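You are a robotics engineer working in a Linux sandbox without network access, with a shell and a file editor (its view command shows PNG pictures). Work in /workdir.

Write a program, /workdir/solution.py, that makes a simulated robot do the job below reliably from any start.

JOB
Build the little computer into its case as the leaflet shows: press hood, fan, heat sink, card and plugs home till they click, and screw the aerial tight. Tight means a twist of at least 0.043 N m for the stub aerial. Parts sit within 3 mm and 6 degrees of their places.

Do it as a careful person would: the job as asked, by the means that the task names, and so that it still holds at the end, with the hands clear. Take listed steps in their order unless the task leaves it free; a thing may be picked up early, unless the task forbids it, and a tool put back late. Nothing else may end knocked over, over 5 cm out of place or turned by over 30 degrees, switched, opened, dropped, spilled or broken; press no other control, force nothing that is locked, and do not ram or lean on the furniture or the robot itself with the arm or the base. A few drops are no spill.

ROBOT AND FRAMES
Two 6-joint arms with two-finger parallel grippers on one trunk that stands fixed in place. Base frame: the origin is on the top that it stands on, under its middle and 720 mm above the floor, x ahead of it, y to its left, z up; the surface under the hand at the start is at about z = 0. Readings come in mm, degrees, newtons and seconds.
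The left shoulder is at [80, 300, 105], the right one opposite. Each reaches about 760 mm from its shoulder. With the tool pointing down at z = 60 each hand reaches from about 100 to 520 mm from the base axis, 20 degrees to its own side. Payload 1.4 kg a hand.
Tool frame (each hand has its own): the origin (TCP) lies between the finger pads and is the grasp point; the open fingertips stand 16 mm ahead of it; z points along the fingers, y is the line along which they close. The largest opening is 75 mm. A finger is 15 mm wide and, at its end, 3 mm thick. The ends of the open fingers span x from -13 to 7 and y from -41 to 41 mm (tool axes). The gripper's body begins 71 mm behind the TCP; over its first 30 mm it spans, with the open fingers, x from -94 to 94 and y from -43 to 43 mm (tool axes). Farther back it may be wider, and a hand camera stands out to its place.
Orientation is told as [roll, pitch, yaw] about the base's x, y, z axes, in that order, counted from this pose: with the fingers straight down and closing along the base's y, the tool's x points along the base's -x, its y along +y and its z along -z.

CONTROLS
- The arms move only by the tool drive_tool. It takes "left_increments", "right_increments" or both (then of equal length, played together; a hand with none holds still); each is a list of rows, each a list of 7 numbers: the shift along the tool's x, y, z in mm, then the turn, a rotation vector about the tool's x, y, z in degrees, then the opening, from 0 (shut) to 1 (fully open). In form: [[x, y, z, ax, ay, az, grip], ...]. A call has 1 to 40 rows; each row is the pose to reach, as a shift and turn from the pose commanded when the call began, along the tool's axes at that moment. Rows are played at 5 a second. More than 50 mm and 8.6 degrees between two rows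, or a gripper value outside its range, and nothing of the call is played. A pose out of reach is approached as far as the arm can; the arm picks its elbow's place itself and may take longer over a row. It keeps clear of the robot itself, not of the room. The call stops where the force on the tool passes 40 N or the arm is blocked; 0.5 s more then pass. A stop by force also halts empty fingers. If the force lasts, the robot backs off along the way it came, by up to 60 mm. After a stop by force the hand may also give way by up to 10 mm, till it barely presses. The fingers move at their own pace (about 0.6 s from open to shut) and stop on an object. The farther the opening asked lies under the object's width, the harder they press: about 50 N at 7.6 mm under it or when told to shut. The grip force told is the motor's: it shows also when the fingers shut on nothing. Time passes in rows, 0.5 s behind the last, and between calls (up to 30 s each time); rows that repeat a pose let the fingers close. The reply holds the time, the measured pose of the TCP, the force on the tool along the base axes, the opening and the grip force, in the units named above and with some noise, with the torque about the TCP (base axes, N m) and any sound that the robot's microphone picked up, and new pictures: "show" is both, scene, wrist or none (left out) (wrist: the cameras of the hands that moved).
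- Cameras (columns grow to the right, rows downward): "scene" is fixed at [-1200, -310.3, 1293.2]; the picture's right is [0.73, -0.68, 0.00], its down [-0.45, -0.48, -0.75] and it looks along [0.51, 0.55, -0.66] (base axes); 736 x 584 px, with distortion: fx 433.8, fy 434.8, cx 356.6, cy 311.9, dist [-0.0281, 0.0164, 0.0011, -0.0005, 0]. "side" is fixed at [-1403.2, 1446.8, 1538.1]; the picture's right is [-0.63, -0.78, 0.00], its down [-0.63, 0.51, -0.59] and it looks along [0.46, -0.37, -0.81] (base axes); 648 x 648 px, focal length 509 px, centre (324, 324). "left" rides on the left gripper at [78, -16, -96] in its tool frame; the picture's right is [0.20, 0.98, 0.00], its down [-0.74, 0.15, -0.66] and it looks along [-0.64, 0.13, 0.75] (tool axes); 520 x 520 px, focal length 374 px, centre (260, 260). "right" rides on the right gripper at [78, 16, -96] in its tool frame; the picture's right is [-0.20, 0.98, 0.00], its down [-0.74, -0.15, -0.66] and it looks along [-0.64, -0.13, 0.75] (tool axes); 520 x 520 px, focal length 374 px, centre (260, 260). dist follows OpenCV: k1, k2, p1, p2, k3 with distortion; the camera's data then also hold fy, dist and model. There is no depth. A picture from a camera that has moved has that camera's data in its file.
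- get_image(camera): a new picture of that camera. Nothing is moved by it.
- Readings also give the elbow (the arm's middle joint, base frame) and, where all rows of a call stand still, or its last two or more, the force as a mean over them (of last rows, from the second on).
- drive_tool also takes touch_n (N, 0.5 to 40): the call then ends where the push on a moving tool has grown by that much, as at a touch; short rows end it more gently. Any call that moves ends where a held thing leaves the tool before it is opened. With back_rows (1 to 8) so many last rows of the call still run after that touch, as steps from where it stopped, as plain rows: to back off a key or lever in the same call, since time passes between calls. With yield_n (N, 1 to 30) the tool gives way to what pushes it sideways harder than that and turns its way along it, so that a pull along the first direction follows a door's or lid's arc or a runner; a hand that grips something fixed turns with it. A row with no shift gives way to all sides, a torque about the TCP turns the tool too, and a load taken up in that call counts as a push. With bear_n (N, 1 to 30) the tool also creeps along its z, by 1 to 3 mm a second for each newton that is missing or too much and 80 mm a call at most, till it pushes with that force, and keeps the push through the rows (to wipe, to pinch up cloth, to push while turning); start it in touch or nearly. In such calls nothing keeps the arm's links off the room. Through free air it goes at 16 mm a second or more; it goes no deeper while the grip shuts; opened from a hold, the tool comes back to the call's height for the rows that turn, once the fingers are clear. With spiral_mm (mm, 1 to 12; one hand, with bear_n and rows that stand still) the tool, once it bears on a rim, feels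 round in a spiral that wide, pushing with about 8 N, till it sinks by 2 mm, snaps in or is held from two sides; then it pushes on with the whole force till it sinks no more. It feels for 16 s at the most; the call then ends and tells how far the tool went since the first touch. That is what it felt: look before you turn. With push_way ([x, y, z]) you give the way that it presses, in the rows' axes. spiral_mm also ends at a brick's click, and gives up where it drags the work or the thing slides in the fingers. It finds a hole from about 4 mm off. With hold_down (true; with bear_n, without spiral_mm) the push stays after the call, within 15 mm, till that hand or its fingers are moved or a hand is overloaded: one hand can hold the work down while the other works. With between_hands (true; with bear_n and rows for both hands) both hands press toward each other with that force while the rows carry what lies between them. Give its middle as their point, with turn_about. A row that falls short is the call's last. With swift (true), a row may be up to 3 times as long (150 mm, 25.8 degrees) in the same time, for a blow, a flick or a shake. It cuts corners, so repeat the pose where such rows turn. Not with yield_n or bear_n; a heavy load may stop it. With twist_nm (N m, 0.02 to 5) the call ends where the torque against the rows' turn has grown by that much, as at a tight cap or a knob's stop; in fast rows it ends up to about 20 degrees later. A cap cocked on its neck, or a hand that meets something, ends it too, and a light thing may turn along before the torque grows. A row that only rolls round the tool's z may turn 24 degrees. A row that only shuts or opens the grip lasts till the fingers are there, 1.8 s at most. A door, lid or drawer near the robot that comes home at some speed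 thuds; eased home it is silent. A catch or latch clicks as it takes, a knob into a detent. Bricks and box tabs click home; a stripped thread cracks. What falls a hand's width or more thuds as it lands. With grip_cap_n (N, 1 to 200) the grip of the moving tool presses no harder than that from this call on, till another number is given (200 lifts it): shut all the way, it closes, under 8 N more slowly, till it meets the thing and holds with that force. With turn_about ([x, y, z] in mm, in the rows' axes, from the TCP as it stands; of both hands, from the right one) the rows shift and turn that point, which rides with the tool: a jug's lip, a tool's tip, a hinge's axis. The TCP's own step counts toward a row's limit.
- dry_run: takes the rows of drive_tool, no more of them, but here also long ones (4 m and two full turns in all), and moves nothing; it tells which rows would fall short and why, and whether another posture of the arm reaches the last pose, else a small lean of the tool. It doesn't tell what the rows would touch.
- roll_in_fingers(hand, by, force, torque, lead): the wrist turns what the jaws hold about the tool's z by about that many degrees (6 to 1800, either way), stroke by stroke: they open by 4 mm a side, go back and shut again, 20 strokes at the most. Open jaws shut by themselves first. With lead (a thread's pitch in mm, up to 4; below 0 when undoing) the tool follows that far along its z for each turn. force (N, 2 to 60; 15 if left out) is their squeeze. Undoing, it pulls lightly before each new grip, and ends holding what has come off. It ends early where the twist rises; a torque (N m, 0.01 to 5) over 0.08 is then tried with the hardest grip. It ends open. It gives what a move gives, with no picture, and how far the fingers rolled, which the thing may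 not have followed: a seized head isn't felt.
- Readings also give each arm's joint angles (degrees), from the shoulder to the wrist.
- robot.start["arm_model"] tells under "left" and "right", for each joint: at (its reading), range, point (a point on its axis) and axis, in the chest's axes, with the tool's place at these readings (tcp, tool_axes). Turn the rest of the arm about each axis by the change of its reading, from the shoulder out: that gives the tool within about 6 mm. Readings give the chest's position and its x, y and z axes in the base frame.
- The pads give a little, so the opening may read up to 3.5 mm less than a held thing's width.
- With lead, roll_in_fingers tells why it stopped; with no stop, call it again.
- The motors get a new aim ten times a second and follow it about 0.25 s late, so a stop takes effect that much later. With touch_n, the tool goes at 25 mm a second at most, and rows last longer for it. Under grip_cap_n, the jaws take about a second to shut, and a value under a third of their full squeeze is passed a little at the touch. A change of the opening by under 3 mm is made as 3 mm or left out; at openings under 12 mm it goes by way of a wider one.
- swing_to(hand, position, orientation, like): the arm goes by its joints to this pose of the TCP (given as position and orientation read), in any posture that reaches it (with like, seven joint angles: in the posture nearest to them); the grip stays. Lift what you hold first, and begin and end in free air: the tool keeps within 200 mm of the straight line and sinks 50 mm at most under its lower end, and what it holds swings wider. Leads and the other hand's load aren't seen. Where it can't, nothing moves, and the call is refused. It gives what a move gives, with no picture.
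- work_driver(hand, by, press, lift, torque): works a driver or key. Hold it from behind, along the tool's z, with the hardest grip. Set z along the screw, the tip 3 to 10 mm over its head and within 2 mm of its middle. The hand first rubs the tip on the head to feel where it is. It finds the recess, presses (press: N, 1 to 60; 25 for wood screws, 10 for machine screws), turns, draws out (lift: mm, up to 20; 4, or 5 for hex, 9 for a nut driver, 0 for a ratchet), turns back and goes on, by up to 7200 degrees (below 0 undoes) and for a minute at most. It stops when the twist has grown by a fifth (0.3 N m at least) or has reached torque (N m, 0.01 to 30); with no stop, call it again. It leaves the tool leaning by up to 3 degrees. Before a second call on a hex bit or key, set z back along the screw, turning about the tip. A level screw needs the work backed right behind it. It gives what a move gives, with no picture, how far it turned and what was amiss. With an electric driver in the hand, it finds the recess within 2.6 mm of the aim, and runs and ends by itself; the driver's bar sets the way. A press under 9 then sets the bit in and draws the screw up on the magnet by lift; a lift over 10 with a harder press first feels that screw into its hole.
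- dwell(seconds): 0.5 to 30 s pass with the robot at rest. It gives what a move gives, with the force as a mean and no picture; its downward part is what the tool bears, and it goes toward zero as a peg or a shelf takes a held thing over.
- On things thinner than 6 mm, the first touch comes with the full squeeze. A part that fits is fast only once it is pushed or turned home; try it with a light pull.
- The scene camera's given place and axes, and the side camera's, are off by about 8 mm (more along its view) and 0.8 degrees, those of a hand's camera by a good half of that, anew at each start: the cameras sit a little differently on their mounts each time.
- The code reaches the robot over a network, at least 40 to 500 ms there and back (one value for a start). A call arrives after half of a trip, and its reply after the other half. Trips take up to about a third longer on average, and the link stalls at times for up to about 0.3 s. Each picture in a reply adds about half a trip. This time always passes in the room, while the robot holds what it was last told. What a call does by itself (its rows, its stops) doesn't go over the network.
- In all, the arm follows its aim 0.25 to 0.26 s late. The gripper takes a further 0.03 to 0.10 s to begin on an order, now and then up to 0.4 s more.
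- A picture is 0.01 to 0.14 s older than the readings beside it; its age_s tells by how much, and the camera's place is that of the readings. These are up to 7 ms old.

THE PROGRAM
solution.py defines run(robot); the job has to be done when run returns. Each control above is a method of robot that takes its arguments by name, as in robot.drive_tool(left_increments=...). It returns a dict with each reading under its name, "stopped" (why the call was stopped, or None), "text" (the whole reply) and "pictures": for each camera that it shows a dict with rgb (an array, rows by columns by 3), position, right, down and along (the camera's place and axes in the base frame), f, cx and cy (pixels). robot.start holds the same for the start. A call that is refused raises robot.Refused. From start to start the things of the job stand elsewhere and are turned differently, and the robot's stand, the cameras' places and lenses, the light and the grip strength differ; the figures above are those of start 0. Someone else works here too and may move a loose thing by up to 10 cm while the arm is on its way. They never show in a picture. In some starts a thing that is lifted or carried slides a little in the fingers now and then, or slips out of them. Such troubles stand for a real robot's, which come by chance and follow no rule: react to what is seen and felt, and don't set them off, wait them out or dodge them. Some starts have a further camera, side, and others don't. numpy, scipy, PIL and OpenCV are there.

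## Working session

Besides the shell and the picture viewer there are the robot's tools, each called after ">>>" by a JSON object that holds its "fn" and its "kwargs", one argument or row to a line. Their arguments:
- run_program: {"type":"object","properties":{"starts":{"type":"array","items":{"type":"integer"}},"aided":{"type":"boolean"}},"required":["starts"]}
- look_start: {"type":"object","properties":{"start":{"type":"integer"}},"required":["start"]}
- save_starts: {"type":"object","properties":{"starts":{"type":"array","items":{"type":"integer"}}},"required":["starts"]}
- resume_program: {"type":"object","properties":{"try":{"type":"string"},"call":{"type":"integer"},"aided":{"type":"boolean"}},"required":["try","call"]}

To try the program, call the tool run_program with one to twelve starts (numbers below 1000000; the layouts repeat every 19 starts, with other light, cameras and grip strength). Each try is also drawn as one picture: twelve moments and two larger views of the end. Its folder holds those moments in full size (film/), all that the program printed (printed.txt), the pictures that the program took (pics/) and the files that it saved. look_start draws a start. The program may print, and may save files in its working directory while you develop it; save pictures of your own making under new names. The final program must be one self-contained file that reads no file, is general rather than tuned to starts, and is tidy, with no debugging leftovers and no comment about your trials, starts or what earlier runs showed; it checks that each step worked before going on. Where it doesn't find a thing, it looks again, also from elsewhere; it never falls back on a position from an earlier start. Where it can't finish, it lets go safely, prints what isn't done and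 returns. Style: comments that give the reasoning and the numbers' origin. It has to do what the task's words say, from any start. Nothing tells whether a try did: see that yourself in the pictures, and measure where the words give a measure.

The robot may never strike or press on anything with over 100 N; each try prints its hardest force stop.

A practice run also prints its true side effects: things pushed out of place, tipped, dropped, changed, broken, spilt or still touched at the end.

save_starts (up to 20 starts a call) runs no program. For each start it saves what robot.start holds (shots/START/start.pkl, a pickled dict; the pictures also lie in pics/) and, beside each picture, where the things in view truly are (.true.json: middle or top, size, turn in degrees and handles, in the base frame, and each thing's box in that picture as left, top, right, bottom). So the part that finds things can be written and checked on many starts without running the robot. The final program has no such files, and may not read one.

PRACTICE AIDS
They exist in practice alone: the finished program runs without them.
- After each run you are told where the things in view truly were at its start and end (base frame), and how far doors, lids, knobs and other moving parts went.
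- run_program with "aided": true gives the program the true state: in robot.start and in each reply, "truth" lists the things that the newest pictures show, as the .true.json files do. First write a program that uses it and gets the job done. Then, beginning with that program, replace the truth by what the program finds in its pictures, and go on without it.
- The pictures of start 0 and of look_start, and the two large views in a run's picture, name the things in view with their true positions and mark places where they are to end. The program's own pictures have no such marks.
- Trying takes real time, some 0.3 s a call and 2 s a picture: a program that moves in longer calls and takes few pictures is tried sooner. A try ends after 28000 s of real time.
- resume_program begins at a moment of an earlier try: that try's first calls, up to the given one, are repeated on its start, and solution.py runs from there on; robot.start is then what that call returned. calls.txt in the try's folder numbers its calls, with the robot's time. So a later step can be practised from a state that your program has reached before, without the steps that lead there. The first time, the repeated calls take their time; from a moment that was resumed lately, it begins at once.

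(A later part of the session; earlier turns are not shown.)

>>> {"fn": "run_program", "kwargs": {
  "starts": [1088,1089,1090,1091,1092,1093,1094,1095,1096,1097,1098,1099]
}}

```text
start 1088: the program ran to its end; ended at 801 s after 596 calls; force stops 0; side effects: none; picture: runs/054_start1088/film.png
truly, at the start (base frame, mm): case base middle [301.0, -321.0, 12.0], turned 83.0 degrees; computer board middle [354.0, -171.0, 9.0], turned 49.0 degrees; heat sink middle [132.0, -152.0, 9.0], turned 59.0 degrees; servo card middle [144.0, -402.0, 13.0], turned 165.0 degrees; case hood middle [444.0, -30.0, 22.0], turned 84.0 degrees; cooling fan middle [203.0, -253.0, 8.0], turned 54.0 degrees; stub aerial middle [207.0, -561.0, 58.0], turned -76.0 degrees; trackball receiver middle [168.0, -568.0, 37.0], turned -76.0 degrees; memory stick middle [154.0, -514.0, 41.0], turned -76.0 degrees; resin ball middle [427.0, 235.0, 33.0], turned -90.0 degrees; ball rest middle [427.0, 235.0, 6.0], turned -90.0 degrees; key cap middle [347.0, 235.0, 8.0], turned -90.0 degrees; trackball base middle [311.0, 380.0, 36.0], turned -90.0 degrees; key switch middle [287.0, 240.0, 11.0], turned -90.0 degrees; leaflet middle [549.0, -361.0, 118.0], turned -88.0 degrees; key cap middle [347.0, 170.0, 8.0], turned -90.0 degrees
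truly, at the end (base frame, mm): case base middle [301.0, -321.0, 12.0], turned 83.0 degrees; computer board middle [301.0, -320.0, 25.0], turned 83.0 degrees; heat sink middle [306.0, -339.0, 27.0], turned 83.0 degrees; servo card middle [280.0, -332.0, 31.0], turned -97.0 degrees; case hood middle [301.0, -321.0, 32.0], turned 83.0 degrees; cooling fan middle [307.0, -340.0, 56.0], turned 83.0 degrees; stub aerial middle [286.0, -292.0, 71.0], turned 83.0 degrees; trackball receiver middle [304.0, -298.0, 45.0], turned -97.0 degrees; memory stick middle [321.0, -300.0, 49.0], turned 82.0 degrees; trackball base middle [311.0, 380.0, 36.0], turned -90.0 degrees; key switch middle [287.0, 240.0, 11.0], turned -90.0 degrees; key cap middle [347.0, 235.0, 8.0], turned -90.0 degrees; switch board middle [222.0, 195.0, 7.0], turned -90.0 degrees; key switch middle [287.0, 185.0, 11.0], turned -90.0 degrees; resin ball middle [427.0, 235.0, 33.0], turned -90.0 degrees; plug holder middle [181.0, -536.0, 11.0], turned -76.0 degrees
Trouble with the board: the board is not where it was.
Done: all parts are in, and the aerial is tight.

start 1089: the program ran to its end; ended at 873 s after 614 calls; force stops 0; side effects: none; picture: runs/054_start1089/film.png
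truly, at the start (base frame, mm): case base middle [288.0, 92.0, 12.0], turned 6.0 degrees; computer board middle [195.0, 214.0, 9.0], turned 19.0 degrees; heat sink middle [150.0, 33.0, 9.0], turned 28.0 degrees; servo card middle [319.0, -56.0, 13.0], turned -3.0 degrees; case hood middle [366.0, 329.0, 22.0], turned -88.0 degrees; cooling fan middle [102.0, -128.0, 8.0], turned 94.0 degrees; stub aerial middle [275.0, -198.0, 58.0], turned -102.0 degrees; trackball receiver middle [236.0, -188.0, 37.0], turned -102.0 degrees; memory stick middle [248.0, -133.0, 41.0], turned -102.0 degrees; trackball ball middle [392.0, -305.0, 25.0], turned 26.0 degrees; small dish middle [392.0, -305.0, 11.0], turned -76.0 degrees; wrist rest middle [307.0, 430.0, 12.0], turned 0.0 degrees; small dish middle [232.0, 345.0, 11.0], turned -90.0 degrees; plug holder middle [261.0, -165.0, 11.0], turned -102.0 degrees; key cap middle [347.0, 520.0, 8.0], turned -90.0 degrees; leaflet middle [548.0, 52.0, 118.0], turned -90.0 degrees
truly, at the end (base frame, mm): case base middle [288.0, 92.0, 12.0], turned 6.0 degrees; computer board middle [287.0, 92.0, 25.0], turned 6.0 degrees; heat sink middle [270.0, 82.0, 27.0], turned 6.0 degrees; servo card middle [271.0, 109.0, 31.0], turned 5.0 degrees; case hood middle [288.0, 92.0, 32.0], turned 6.0 degrees; cooling fan middle [270.0, 82.0, 56.0], turned -175.0 degrees; stub aerial middle [311.0, 112.0, 71.0], turned -145.0 degrees; trackball receiver middle [309.0, 94.0, 45.0], turned 6.0 degrees; memory stick middle [310.0, 77.0, 49.0], turned 6.0 degrees; small dish middle [232.0, 345.0, 11.0], turned -90.0 degrees; wrist rest middle [307.0, 430.0, 12.0], turned 0.0 degrees; trackball ball middle [392.0, -305.0, 25.0], turned 26.0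 degrees; small dish middle [392.0, -305.0, 11.0], turned -76.0 degrees; plug holder middle [261.0, -164.0, 11.0], turned -103.0 degrees; key cap middle [347.0, 520.0, 8.0], turned -90.0 degrees; switch board middle [222.0, 545.0, 7.0], turned -90.0 degrees
Trouble with the heat sink: the left arm was stopped: stopped in row 6 (left hand): the held thing left the tool; the commanded pose is now the measured one.
Done: all parts are in, and the aerial is tight.

start 1090: the program ran to its end; ended at 795 s after 662 calls; force stops 0; side effects: none; picture: runs/054_start1090/film.png
truly, at the start (base frame, mm): case base middle [276.0, 92.0, 12.0], turned -173.0 degrees; computer board middle [81.0, 111.0, 9.0], turned -52.0 degrees; heat sink middle [408.0, 99.0, 9.0], turned 108.0 degrees; servo card middle [169.0, -56.0, 13.0], turned -117.0 degrees; case hood middle [337.0, 233.0, 22.0], turned 11.0 degrees; cooling fan middle [403.0, -216.0, 8.0], turned -134.0 degrees; stub aerial middle [357.0, -109.0, 58.0], turned -109.0 degrees; trackball receiver middle [320.0, -94.0, 37.0], turned -109.0 degrees; memory stick middle [338.0, -41.0, 41.0], turned -109.0 degrees; trackball ball middle [245.0, -212.0, 25.0], turned 8.0 degrees; small dish middle [245.0, -212.0, 11.0], turned -94.0 degrees; small dish middle [232.0, 395.0, 11.0], turned -90.0 degrees; wrist rest middle [307.0, 480.0, 12.0], turned 0.0 degrees; plug holder middle [348.0, -74.0, 11.0], turned -109.0 degrees; key cap middle [347.0, 570.0, 8.0], turned -90.0 degrees; leaflet middle [578.0, 38.0, 118.0], turned -87.0 degrees
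truly, at the end (base frame, mm): case base middle [276.0, 92.0, 12.0], turned -173.0 degrees; computer board middle [276.0, 92.0, 25.0], turned -173.0 degrees; heat sink middle [293.0, 103.0, 27.0], turned -172.0 degrees; servo card middle [292.0, 75.0, 31.0], turned 6.0 degrees; case hood middle [276.0, 92.0, 32.0], turned -172.0 degrees; cooling fan middle [293.0, 102.0, 56.0], turned 97.0 degrees; stub aerial middle [252.0, 71.0, 71.0], turned -115.0 degrees; trackball receiver middle [254.0, 89.0, 45.0], turned -171.0 degrees; memory stick middle [252.0, 106.0, 49.0], turned -173.0 degrees; small dish middle [232.0, 395.0, 11.0], turned -90.0 degrees; trackball ball middle [245.0, -212.0, 25.0], turned 8.0 degrees; wrist rest middle [307.0, 480.0, 12.0], turned 0.0 degrees; small dish middle [245.0, -212.0, 11.0], turned -94.0 degrees; key cap middle [347.0, 570.0, 8.0], turned -90.0 degrees; switch board middle [222.0, 595.0, 7.0], turned -90.0 degrees; plug holder middle [348.0, -75.0, 11.0], turned -109.0 degrees
Done: all parts are in, and the aerial is tight.

start 1091: the program ran to its end; ended at 696 s after 572 calls; force stops 0; side effects: none; picture: runs/054_start1091/film.png
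truly, at the start (base frame, mm): case base middle [187.0, 14.0, 12.0], turned 170.0 degrees; computer board middle [244.0, 172.0, 9.0], turned -34.0 degrees; heat sink middle [367.0, 91.0, 9.0], turned 94.0 degrees; servo card middle [147.0, 115.0, 13.0], turned -137.0 degrees; case hood middle [299.0, 313.0, 22.0], turned 98.0 degrees; cooling fan middle [109.0, -188.0, 8.0], turned 17.0 degrees; stub aerial middle [243.0, -160.0, 58.0], turned -62.0 degrees; trackball receiver middle [207.0, -177.0, 37.0], turned -62.0 degrees; memory stick middle [181.0, -127.0, 41.0], turned -62.0 degrees; leaflet middle [523.0, 136.0, 118.0], turned -92.0 degrees; trackball ball middle [178.0, -291.0, 25.0], turned -11.0 degrees; small dish middle [178.0, -291.0, 11.0], turned -113.0 degrees; wrist rest middle [257.0, 480.0, 12.0], turned 0.0 degrees; small dish middle [182.0, 395.0, 11.0], turned -90.0 degrees; plug holder middle [212.0, -143.0, 11.0], turned -62.0 degrees; key cap middle [297.0, 570.0, 8.0], turned -90.0 degrees
truly, at the end (base frame, mm): case base middle [187.0, 14.0, 12.0], turned 170.0 degrees; computer board middle [187.0, 14.0, 25.0], turned 170.0 degrees; heat sink middle [206.0, 19.0, 27.0], turned 170.0 degrees; case hood middle [187.0, 14.0, 32.0], turned 170.0 degrees; cooling fan middle [206.0, 18.0, 56.0], turned 80.0 degrees; stub aerial middle [158.0, 1.0, 71.0], turned 140.0 degrees; trackball receiver middle [165.0, 18.0, 45.0], turned -10.0 degrees; memory stick middle [168.0, 34.0, 49.0], turned -9.0 degrees; trackball ball middle [178.0, -291.0, 25.0], turned -11.0 degrees; small dish middle [182.0, 395.0, 11.0], turned -90.0 degrees; small dish middle [178.0, -291.0, 11.0], turned -113.0 degrees; wrist rest middle [257.0, 480.0, 12.0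], turned 0.0 degrees; plug holder middle [212.0, -143.0, 11.0], turned -62.0 degrees; key cap middle [297.0, 570.0, 8.0], turned -90.0 degrees; switch board middle [172.0, 595.0, 7.0], turned -90.0 degrees; key cap middle [297.0, 635.0, 8.0], turned -90.0 degrees
Done: all parts are in, and the aerial is tight.

start 1092: the program ran to its end; ended at 747 s after 703 calls; force stops 0; side effects: none; picture: runs/054_start1092/film.png
truly, at the start (base frame, mm): case base middle [180.0, 9.0, 12.0], turned -42.0 degrees; computer board middle [172.0, 179.0, 9.0], turned 79.0 degrees; heat sink middle [52.0, 65.0, 9.0], turned 24.0 degrees; servo card middle [252.0, -247.0, 13.0], turned -63.0 degrees; case hood middle [296.0, 217.0, 22.0], turned -4.0 degrees; cooling fan middle [20.0, -105.0, 8.0], turned 93.0 degrees; stub aerial middle [247.0, -190.0, 58.0], turned -82.0 degrees; trackball receiver middle [207.0, -193.0, 37.0], turned -82.0 degrees; memory stick middle [199.0, -138.0, 41.0], turned -82.0 degrees; leaflet middle [481.0, -100.0, 118.0], turned -90.0 degrees; wrist rest middle [257.0, 430.0, 12.0], turned 0.0 degrees; trackball ball middle [194.0, -348.0, 25.0], turned 26.0 degrees; small dish middle [194.0, -348.0, 11.0], turned -76.0 degrees; small dish middle [182.0, 345.0, 11.0], turned -90.0 degrees; plug holder middle [223.0, -163.0, 11.0], turned -82.0 degrees; key cap middle [297.0, 520.0, 8.0], turned -90.0 degrees
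truly, at the end (base frame, mm): case base middle [180.0, 9.0, 12.0], turned -42.0 degrees; computer board middle [181.0, 9.0, 25.0], turned -42.0 degrees; heat sink middle [162.0, 15.0, 27.0], turned 138.0 degrees; servo card middle [183.0, 33.0, 31.0], turned 138.0 degrees; case hood middle [180.0, 9.0, 32.0], turned -42.0 degrees; cooling fan middle [162.0, 15.0, 56.0], turned -43.0 degrees; stub aerial middle [212.0, 5.0, 71.0], turned -42.0 degrees; trackball receiver middle [197.0, -5.0, 45.0], turned -40.0 degrees; memory stick middle [186.0, -18.0, 49.0], turned -43.0 degrees; trackball ball middle [194.0, -348.0, 25.0], turned 26.0 degrees; small dish middle [194.0, -348.0, 11.0], turned -76.0 degrees; wrist rest middle [257.0, 430.0, 12.0], turned 0.0 degrees; small dish middle [182.0, 345.0, 11.0], turned -90.0 degrees; key cap middle [297.0, 520.0, 8.0], turned -90.0 degrees; key switch middle [237.0, 535.0, 11.0], turned -90.0 degrees; plug holder middle [222.0, -163.0, 11.0], turned -83.0 degrees
Trouble with the fan: the right arm would fall short.
Done: all parts are in, and the aerial is tight.

start 1093: the program ran to its end; ended at 810 s after 761 calls; force stops 0; side effects: none; picture: runs/054_start1093/film.png
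truly, at the start (base frame, mm): case base middle [251.0, 11.0, 12.0], turned 171.0 degrees; computer board middle [115.0, 165.0, 9.0], turned -136.0 degrees; heat sink middle [280.0, 165.0, 9.0], turned 5.0 degrees; servo card middle [165.0, -252.0, 13.0], turned 34.0 degrees; case hood middle [419.0, 186.0, 22.0], turned 85.0 degrees; cooling fan middle [192.0, -137.0, 8.0], turned 138.0 degrees; stub aerial middle [321.0, -173.0, 58.0], turned -85.0 degrees; trackball receiver middle [281.0, -175.0, 37.0], turned -85.0 degrees; memory stick middle [276.0, -119.0, 41.0], turned -85.0 degrees; trackball ball middle [283.0, -307.0, 25.0], turned -19.0 degrees; wrist rest middle [307.0, 380.0, 12.0], turned 0.0 degrees; small dish middle [283.0, -307.0, 11.0], turned -121.0 degrees; small dish middle [232.0, 295.0, 11.0], turned -90.0 degrees; key cap middle [347.0, 470.0, 8.0], turned -90.0 degrees; plug holder middle [298.0, -145.0, 11.0], turned -85.0 degrees; leaflet middle [552.0, -109.0, 118.0], turned -94.0 degrees
truly, at the end (base frame, mm): case base middle [251.0, 11.0, 12.0], turned 171.0 degrees; computer board middle [251.0, 12.0, 25.0], turned 171.0 degrees; heat sink middle [270.0, 17.0, 27.0], turned 81.0 degrees; servo card middle [262.0, -9.0, 31.0], turned -9.0 degrees; case hood middle [251.0, 11.0, 32.0], turned 171.0 degrees; cooling fan middle [270.0, 16.0, 56.0], turned 171.0 degrees; stub aerial middle [223.0, -2.0, 71.0], turned 170.0 degrees; trackball receiver middle [229.0, 15.0, 45.0], turned -10.0 degrees; memory stick middle [232.0, 32.0, 49.0], turned 170.0 degrees; trackball ball middle [283.0, -307.0, 25.0], turned -19.0 degrees; wrist rest middle [307.0, 380.0, 12.0], turned 0.0 degrees; small dish middle [283.0, -307.0, 11.0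], turned -121.0 degrees; small dish middle [232.0, 295.0, 11.0], turned -90.0 degrees; key switch middle [287.0, 485.0, 11.0], turned -90.0 degrees; key cap middle [347.0, 470.0, 8.0], turned -90.0 degrees; switch board middle [222.0, 495.0, 7.0], turned -90.0 degrees
Trouble with the board: the left arm was stopped: stopped in row 6 (left hand): the held thing left the tool; the commanded pose is now the measured one.
Trouble with the board: the right arm would fall short.
Done: all parts are in, and the aerial is tight.

start 1094: the program ran to its end; ended at 699 s after 557 calls; force stops 0; side effects: none; picture: runs/054_start1094/film.png
truly, at the start (base frame, mm): case base middle [335.0, -60.0, 12.0], turned -104.0 degrees; heat sink middle [343.0, -186.0, 9.0], turned -29.0 degrees; servo card middle [188.0, 16.0, 13.0], turned -5.0 degrees; case hood middle [433.0, 284.0, 22.0], turned 34.0 degrees; cooling fan middle [218.0, -334.0, 8.0], turned -129.0 degrees; stub aerial middle [187.0, -178.0, 58.0], turned -111.0 degrees; memory stick middle [171.0, -109.0, 41.0], turned -111.0 degrees; trackball ball middle [384.0, -302.0, 25.0], turned 27.0 degrees; small dish middle [384.0, -302.0, 11.0], turned -75.0 degrees; wrist rest middle [307.0, 380.0, 12.0], turned 0.0 degrees; small dish middle [232.0, 295.0, 11.0], turned -90.0 degrees; key cap middle [347.0, 470.0, 8.0], turned -90.0 degrees; key switch middle [287.0, 485.0, 11.0], turned -90.0 degrees; resin ball middle [427.0, 535.0, 33.0], turned -90.0 degrees; ball rest middle [427.0, 535.0, 6.0], turned -90.0 degrees; key cap middle [347.0, 535.0, 8.0], turned -90.0 degrees
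truly, at the end (base frame, mm): case base middle [335.0, -60.0, 12.0], turned -104.0 degrees; computer board middle [336.0, -61.0, 25.0], turned -104.0 degrees; heat sink middle [332.0, -41.0, 27.0], turned -14.0 degrees; servo card middle [357.0, -52.0, 31.0], turned 75.0 degrees; case hood middle [335.0, -60.0, 32.0], turned -104.0 degrees; cooling fan middle [332.0, -41.0, 56.0], turned -103.0 degrees; stub aerial middle [347.0, -90.0, 71.0], turned 136.0 degrees; trackball receiver middle [330.0, -82.0, 45.0], turned -103.0 degrees; memory stick middle [314.0, -77.0, 49.0], turned -104.0 degrees; wrist rest middle [307.0, 380.0, 12.0], turned 0.0 degrees; small dish middle [232.0, 295.0, 11.0], turned -90.0 degrees; trackball ball middle [384.0, -302.0, 25.0], turned 27.0 degrees; key switch middle [287.0, 485.0, 11.0], turned -90.0 degrees; small dish middle [384.0, -302.0, 11.0], turned -75.0 degrees; key cap middle [347.0, 470.0, 8.0], turned -90.0 degrees; switch board middle [222.0, 495.0, 7.0], turned -90.0 degrees
Done: all parts are in, and the aerial is tight.

start 1095: the program ran to its end; ended at 998 s after 1450 calls; force stops 0; side effects: none; picture: runs/054_start1095/film.png
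truly, at the start (base frame, mm): case base middle [183.0, 33.0, 12.0], turned 178.0 degrees; computer board middle [34.0, 153.0, 9.0], turned 120.0 degrees; heat sink middle [334.0, 50.0, 9.0], turned -85.0 degrees; servo card middle [149.0, -291.0, 13.0], turned 51.0 degrees; case hood middle [326.0, 154.0, 22.0], turned -93.0 degrees; cooling fan middle [128.0, -94.0, 8.0], turned 126.0 degrees; stub aerial middle [291.0, -216.0, 58.0], turned -95.0 degrees; trackball receiver middle [251.0, -210.0, 37.0], turned -95.0 degrees; memory stick middle [256.0, -155.0, 41.0], turned -95.0 degrees; plug holder middle [273.0, -184.0, 11.0], turned -95.0 degrees; trackball ball middle [219.0, -317.0, 25.0], turned -13.0 degrees; small dish middle [219.0, -317.0, 11.0], turned -115.0 degrees; wrist rest middle [257.0, 430.0, 12.0], turned 0.0 degrees; leaflet middle [512.0, -95.0, 118.0], turned -86.0 degrees; small dish middle [182.0, 345.0, 11.0], turned -90.0 degrees; key cap middle [297.0, 520.0, 8.0], turned -90.0 degrees
truly, at the end (base frame, mm): case base middle [183.0, 33.0, 12.0], turned 178.0 degrees; computer board middle [183.0, 32.0, 25.0], turned 178.0 degrees; case hood middle [183.0, 33.0, 32.0], turned 178.0 degrees; cooling fan middle [202.0, 40.0, 56.0], turned 177.0 degrees; stub aerial middle [157.0, 15.0, 71.0], turned 57.0 degrees; trackball receiver middle [162.0, 33.0, 45.0], turned -3.0 degrees; memory stick middle [162.0, 50.0, 49.0], turned -2.0 degrees; trackball ball middle [219.0, -317.0, 25.0], turned -13.0 degrees; small dish middle [219.0, -317.0, 11.0], turned -115.0 degrees; wrist rest middle [257.0, 430.0, 12.0], turned 0.0 degrees; small dish middle [182.0, 345.0, 11.0], turned -90.0 degrees; key cap middle [297.0, 520.0, 8.0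], turned -90.0 degrees; plug holder middle [275.0, -184.0, 11.0], turned -95.0 degrees; key switch middle [237.0, 535.0, 11.0], turned -90.0 degrees; switch board middle [172.0, 545.0, 7.0], turned -90.0 degrees; key cap middle [297.0, 585.0, 8.0], turned -90.0 degrees
Trouble with the board: the right arm would fall short.
Trouble with the board: the left arm would fall short.
Trouble with the board: the board has turned in the fingers.
Done: all parts are in, and the aerial is tight.

start 1096: the program ran to its end; ended at 645 s after 629 calls; force stops 0; side effects: none; picture: runs/054_start1096/film.png
truly, at the start (base frame, mm): case base middle [260.0, 138.0, 12.0], turned -93.0 degrees; computer board middle [104.0, 124.0, 9.0], turned 127.0 degrees; heat sink middle [89.0, -3.0, 9.0], turned -131.0 degrees; servo card middle [146.0, 258.0, 13.0], turned -12.0 degrees; case hood middle [408.0, 375.0, 22.0], turned 112.0 degrees; cooling fan middle [294.0, -1.0, 8.0], turned -7.0 degrees; stub aerial middle [235.0, -94.0, 58.0], turned -88.0 degrees; trackball receiver middle [195.0, -94.0, 37.0], turned -88.0 degrees; memory stick middle [193.0, -38.0, 41.0], turned -88.0 degrees; trackball ball middle [317.0, -227.0, 25.0], turned 45.0 degrees; small dish middle [317.0, -227.0, 11.0], turned -57.0 degrees; leaflet middle [473.0, 64.0, 118.0], turned -89.0 degrees; small dish middle [182.0, 445.0, 11.0], turned -90.0 degrees; wrist rest middle [257.0, 530.0, 12.0], turned 0.0 degrees; plug holder middle [214.0, -65.0, 11.0], turned -88.0 degrees; key cap middle [297.0, 620.0, 8.0], turned -90.0 degrees
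truly, at the end (base frame, mm): case base middle [260.0, 138.0, 12.0], turned -93.0 degrees; computer board middle [260.0, 138.0, 25.0], turned -93.0 degrees; heat sink middle [253.0, 156.0, 27.0], turned -92.0 degrees; servo card middle [279.0, 151.0, 31.0], turned 87.0 degrees; case hood middle [260.0, 138.0, 32.0], turned -93.0 degrees; cooling fan middle [253.0, 156.0, 56.0], turned -3.0 degrees; stub aerial middle [277.0, 111.0, 71.0], turned 147.0 degrees; trackball receiver middle [259.0, 116.0, 45.0], turned 87.0 degrees; memory stick middle [242.0, 117.0, 49.0], turned -92.0 degrees; trackball ball middle [317.0, -227.0, 25.0], turned 45.0 degrees; small dish middle [182.0, 445.0, 11.0], turned -90.0 degrees; small dish middle [317.0, -227.0, 11.0], turned -57.0 degrees; wrist rest middle [257.0, 530.0, 12.0], turned 0.0 degrees; key cap middle [297.0, 620.0, 8.0], turned -90.0 degrees; plug holder middle [214.0, -65.0, 11.0], turned -87.0 degrees; switch board middle [172.0, 645.0, 7.0], turned -90.0 degrees
Done: all parts are in, and the aerial is tight.

start 1097: the program ran to its end; ended at 812 s after 632 calls; force stops 0; side effects: none; picture: runs/054_start1097/film.png
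truly, at the start (base frame, mm): case base middle [268.0, 28.0, 12.0], turned 98.0 degrees; computer board middle [126.0, 24.0, 9.0], turned 46.0 degrees; heat sink middle [202.0, 144.0, 9.0], turned -172.0 degrees; servo card middle [175.0, -88.0, 13.0], turned 143.0 degrees; case hood middle [433.0, 323.0, 22.0], turned 70.0 degrees; cooling fan middle [122.0, -134.0, 8.0], turned -18.0 degrees; stub aerial middle [237.0, -215.0, 58.0], turned -100.0 degrees; trackball receiver middle [198.0, -206.0, 37.0], turned -100.0 degrees; memory stick middle [207.0, -151.0, 41.0], turned -100.0 degrees; trackball ball middle [265.0, -320.0, 25.0], turned 50.0 degrees; small dish middle [265.0, -320.0, 11.0], turned -52.0 degrees; wrist rest middle [257.0, 430.0, 12.0], turned 0.0 degrees; plug holder middle [222.0, -182.0, 11.0], turned -100.0 degrees; small dish middle [182.0, 345.0, 11.0], turned -90.0 degrees; key cap middle [297.0, 520.0, 8.0], turned -90.0 degrees; leaflet middle [466.0, 17.0, 118.0], turned -89.0 degrees
truly, at the end (base frame, mm): case base middle [268.0, 28.0, 12.0], turned 98.0 degrees; computer board middle [268.0, 28.0, 25.0], turned 98.0 degrees; servo card middle [251.0, 11.0, 31.0], turned 97.0 degrees; case hood middle [268.0, 28.0, 32.0], turned 98.0 degrees; cooling fan middle [279.0, 11.0, 56.0], turned 98.0 degrees; stub aerial middle [247.0, 51.0, 71.0], turned 127.0 degrees; trackball receiver middle [265.0, 50.0, 45.0], turned -82.0 degrees; memory stick middle [282.0, 51.0, 49.0], turned -82.0 degrees; trackball ball middle [265.0, -320.0, 25.0], turned 50.0 degrees; small dish middle [265.0, -320.0, 11.0], turned -52.0 degrees; wrist rest middle [257.0, 430.0, 12.0], turned 0.0 degrees; small dish middle [182.0, 345.0, 11.0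], turned -90.0 degrees; plug holder middle [222.0, -182.0, 11.0], turned -100.0 degrees; key cap middle [297.0, 520.0, 8.0], turned -90.0 degrees; key switch middle [237.0, 535.0, 11.0], turned -90.0 degrees; switch board middle [172.0, 545.0, 7.0], turned -90.0 degrees
Trouble with the hood: the left arm was stopped: stopped in row 6 (left hand): the held thing left the tool; the commanded pose is now the measured one.
Done: all parts are in, and the aerial is tight.

start 1098: the program ran to its end; ended at 676 s after 542 calls; force stops 0; side effects: none; picture: runs/054_start1098/film.png
truly, at the start (base frame, mm): case base middle [338.0, -267.0, 12.0], turned -100.0 degrees; computer board middle [94.0, -101.0, 9.0], turned -136.0 degrees; heat sink middle [345.0, -384.0, 9.0], turned 60.0 degrees; servo card middle [341.0, -448.0, 13.0], turned 144.0 degrees; case hood middle [349.0, -32.0, 22.0], turned -69.0 degrees; cooling fan middle [210.0, -206.0, 8.0], turned -173.0 degrees; stub aerial middle [279.0, -473.0, 58.0], turned -91.0 degrees; trackball receiver middle [239.0, -470.0, 37.0], turned -91.0 degrees; memory stick middle [241.0, -414.0, 41.0], turned -91.0 degrees; resin ball middle [427.0, 335.0, 33.0], turned -90.0 degrees; trackball ball middle [149.0, -539.0, 25.0], turned 2.0 degrees; small dish middle [149.0, -539.0, 11.0], turned -100.0 degrees; ball rest middle [427.0, 335.0, 6.0], turned -90.0 degrees; key cap middle [347.0, 270.0, 8.0], turned -90.0 degrees; key cap middle [347.0, 335.0, 8.0], turned -90.0 degrees; key switch middle [287.0, 285.0, 11.0], turned -90.0 degrees
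truly, at the end (base frame, mm): case base middle [338.0, -267.0, 12.0], turned -100.0 degrees; computer board middle [338.0, -267.0, 25.0], turned -100.0 degrees; heat sink middle [333.0, -248.0, 27.0], turned -10.0 degrees; servo card middle [359.0, -257.0, 31.0], turned -100.0 degrees; case hood middle [338.0, -267.0, 32.0], turned -99.0 degrees; cooling fan middle [333.0, -248.0, 56.0], turned 170.0 degrees; stub aerial middle [352.0, -296.0, 71.0], turned -100.0 degrees; trackball receiver middle [335.0, -289.0, 45.0], turned 80.0 degrees; memory stick middle [318.0, -286.0, 49.0], turned -100.0 degrees; key switch middle [287.0, 340.0, 11.0], turned -90.0 degrees; key switch middle [287.0, 285.0, 11.0], turned -90.0 degrees; switch board middle [222.0, 295.0, 7.0], turned -90.0 degrees; plug holder middle [260.0, -442.0, 11.0], turned -91.0 degrees; key cap middle [347.0, 335.0, 8.0], turned -90.0 degrees; key cap middle [347.0, 270.0, 8.0], turned -90.0 degrees; trackball base middle [311.0, 480.0, 36.0], turned -90.0 degrees
Done: all parts are in, and the aerial is tight.

start 1099: the program ran to its end; ended at 673 s after 649 calls; force stops 0; side effects: none; picture: runs/054_start1099/film.png
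truly, at the start (base frame, mm): case base middle [309.0, 2.0, 12.0], turned -72.0 degrees; heat sink middle [429.0, 179.0, 9.0], turned -139.0 degrees; servo card middle [304.0, -116.0, 13.0], turned 37.0 degrees; case hood middle [396.0, 311.0, 22.0], turned -173.0 degrees; cooling fan middle [388.0, -255.0, 8.0], turned 163.0 degrees; stub aerial middle [267.0, -200.0, 58.0], turned -90.0 degrees; trackball receiver middle [227.0, -197.0, 37.0], turned -90.0 degrees; memory stick middle [227.0, -141.0, 41.0], turned -90.0 degrees; wrist rest middle [307.0, 430.0, 12.0], turned 0.0 degrees; small dish middle [232.0, 345.0, 11.0], turned -90.0 degrees; plug holder middle [247.0, -170.0, 11.0], turned -90.0 degrees; trackball ball middle [177.0, -280.0, 25.0], turned 9.0 degrees; small dish middle [177.0, -280.0, 11.0], turned -93.0 degrees; key cap middle [347.0, 520.0, 8.0], turned -90.0 degrees; leaflet middle [575.0, -88.0, 118.0], turned -86.0 degrees; resin ball middle [427.0, 585.0, 33.0], turned -90.0 degrees
truly, at the end (base frame, mm): case base middle [309.0, 3.0, 12.0], turned -72.0 degrees; computer board middle [310.0, 3.0, 25.0], turned -72.0 degrees; heat sink middle [297.0, 17.0, 27.0], turned 109.0 degrees; servo card middle [324.0, 22.0, 31.0], turned 108.0 degrees; case hood middle [309.0, 3.0, 32.0], turned -72.0 degrees; cooling fan middle [296.0, 17.0, 56.0], turned -71.0 degrees; stub aerial middle [335.0, -16.0, 71.0], turned -161.0 degrees; trackball receiver middle [317.0, -18.0, 45.0], turned -72.0 degrees; memory stick middle [301.0, -24.0, 49.0], turned -72.0 degrees; small dish middle [232.0, 345.0, 11.0], turned -90.0 degrees; trackball ball middle [177.0, -280.0, 25.0], turned 9.0 degrees; wrist rest middle [307.0, 430.0, 12.0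], turned 0.0 degrees; small dish middle [177.0, -280.0, 11.0], turned -93.0 degrees; plug holder middle [247.0, -169.0, 11.0], turned -90.0 degrees; key cap middle [347.0, 520.0, 8.0], turned -90.0 degrees; switch board middle [222.0, 545.0, 7.0], turned -90.0 degrees
Done: all parts are in, and the aerial is tight.
```

```bash
cd /workdir; cmp solution.py dev/final_054.py && echo same; grep -c "#D" solution.py; grep -n "open(\|pickle\|sys.path" solution.py; python dev/visits.py /tmp/a.png 054_start1091:187,14 054_start1095:183,33 054_start1097:268,28 054_start1089:288,92 054_start1093:251,11
```

```text
same
0
1104:    def is_open(self, side, stops):
1147:                    if self.is_open(side, stops):
2247:                way = next((way for way in ways if self.is_open(side, way)), None)
```

View /tmp/a.png

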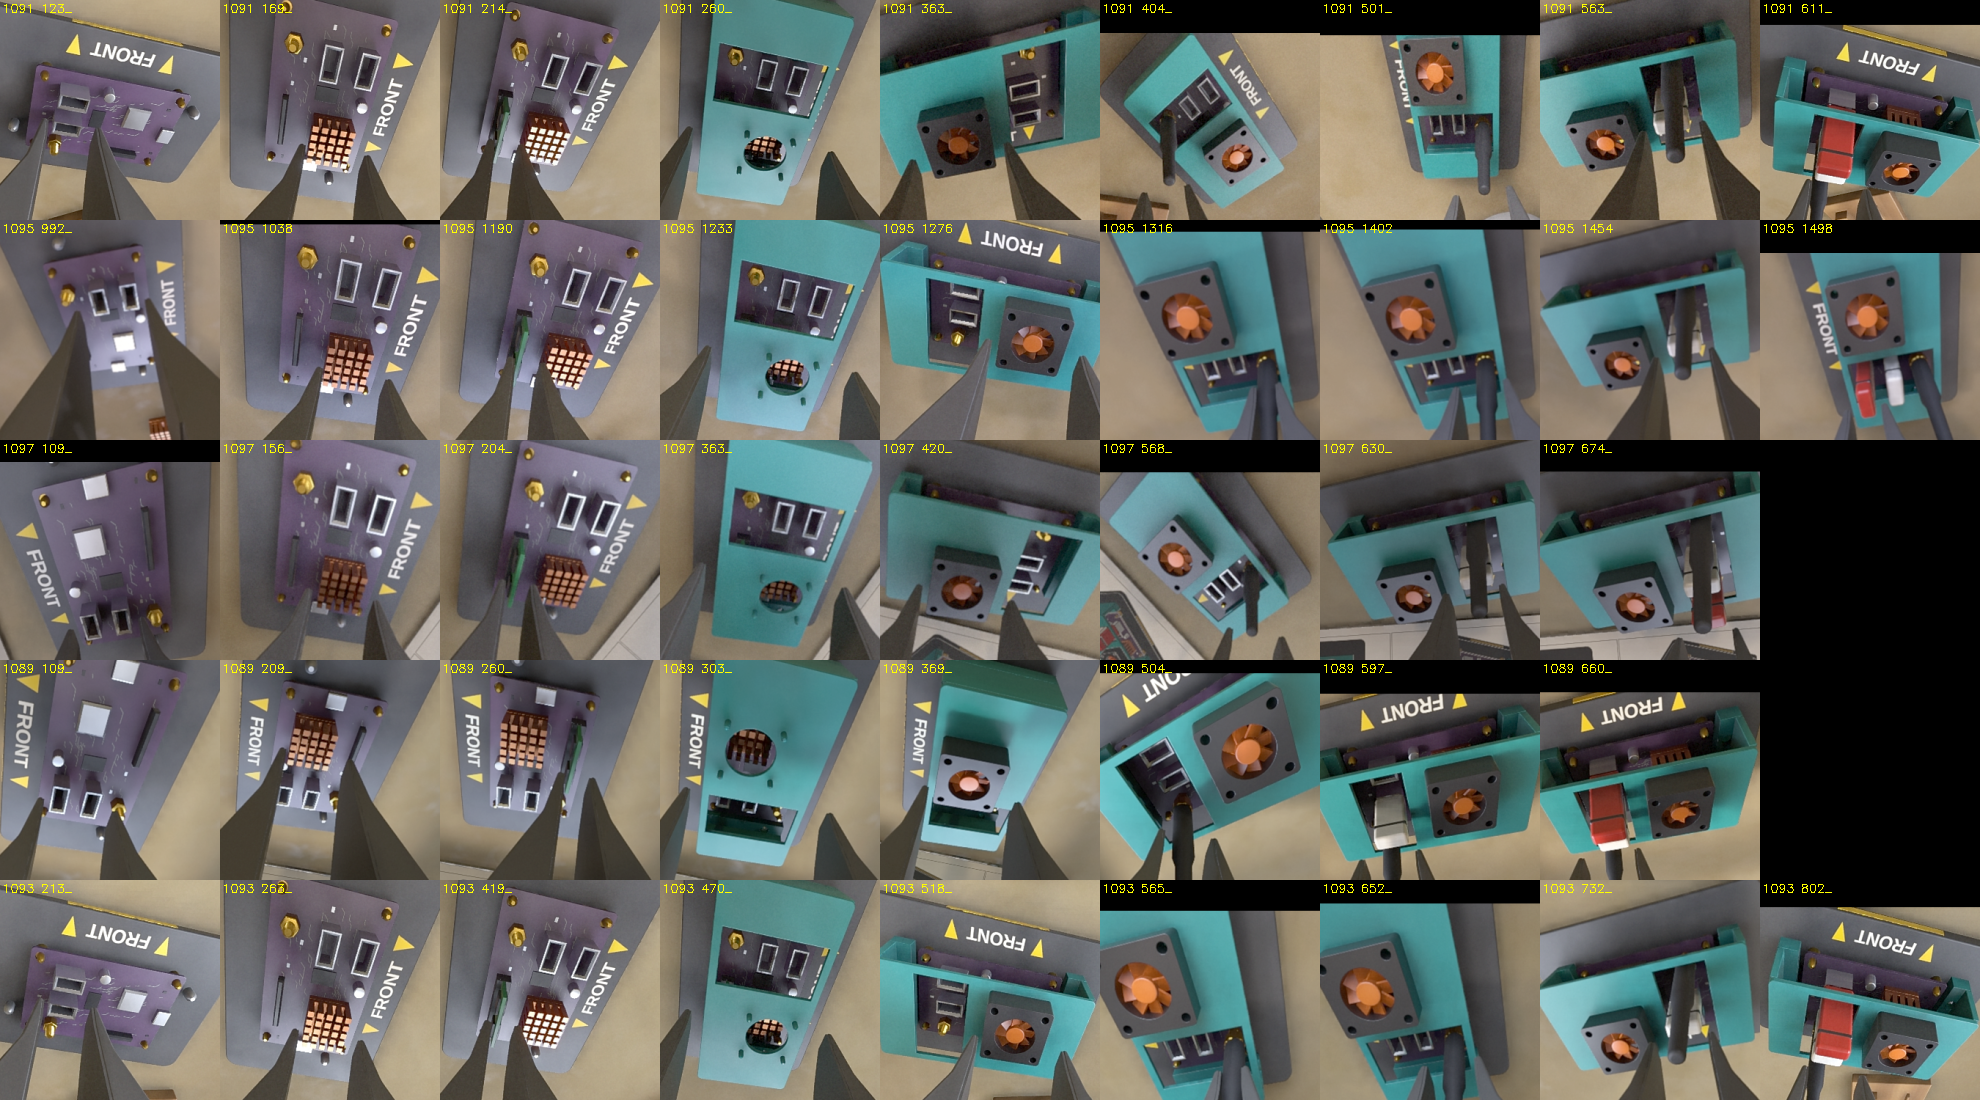

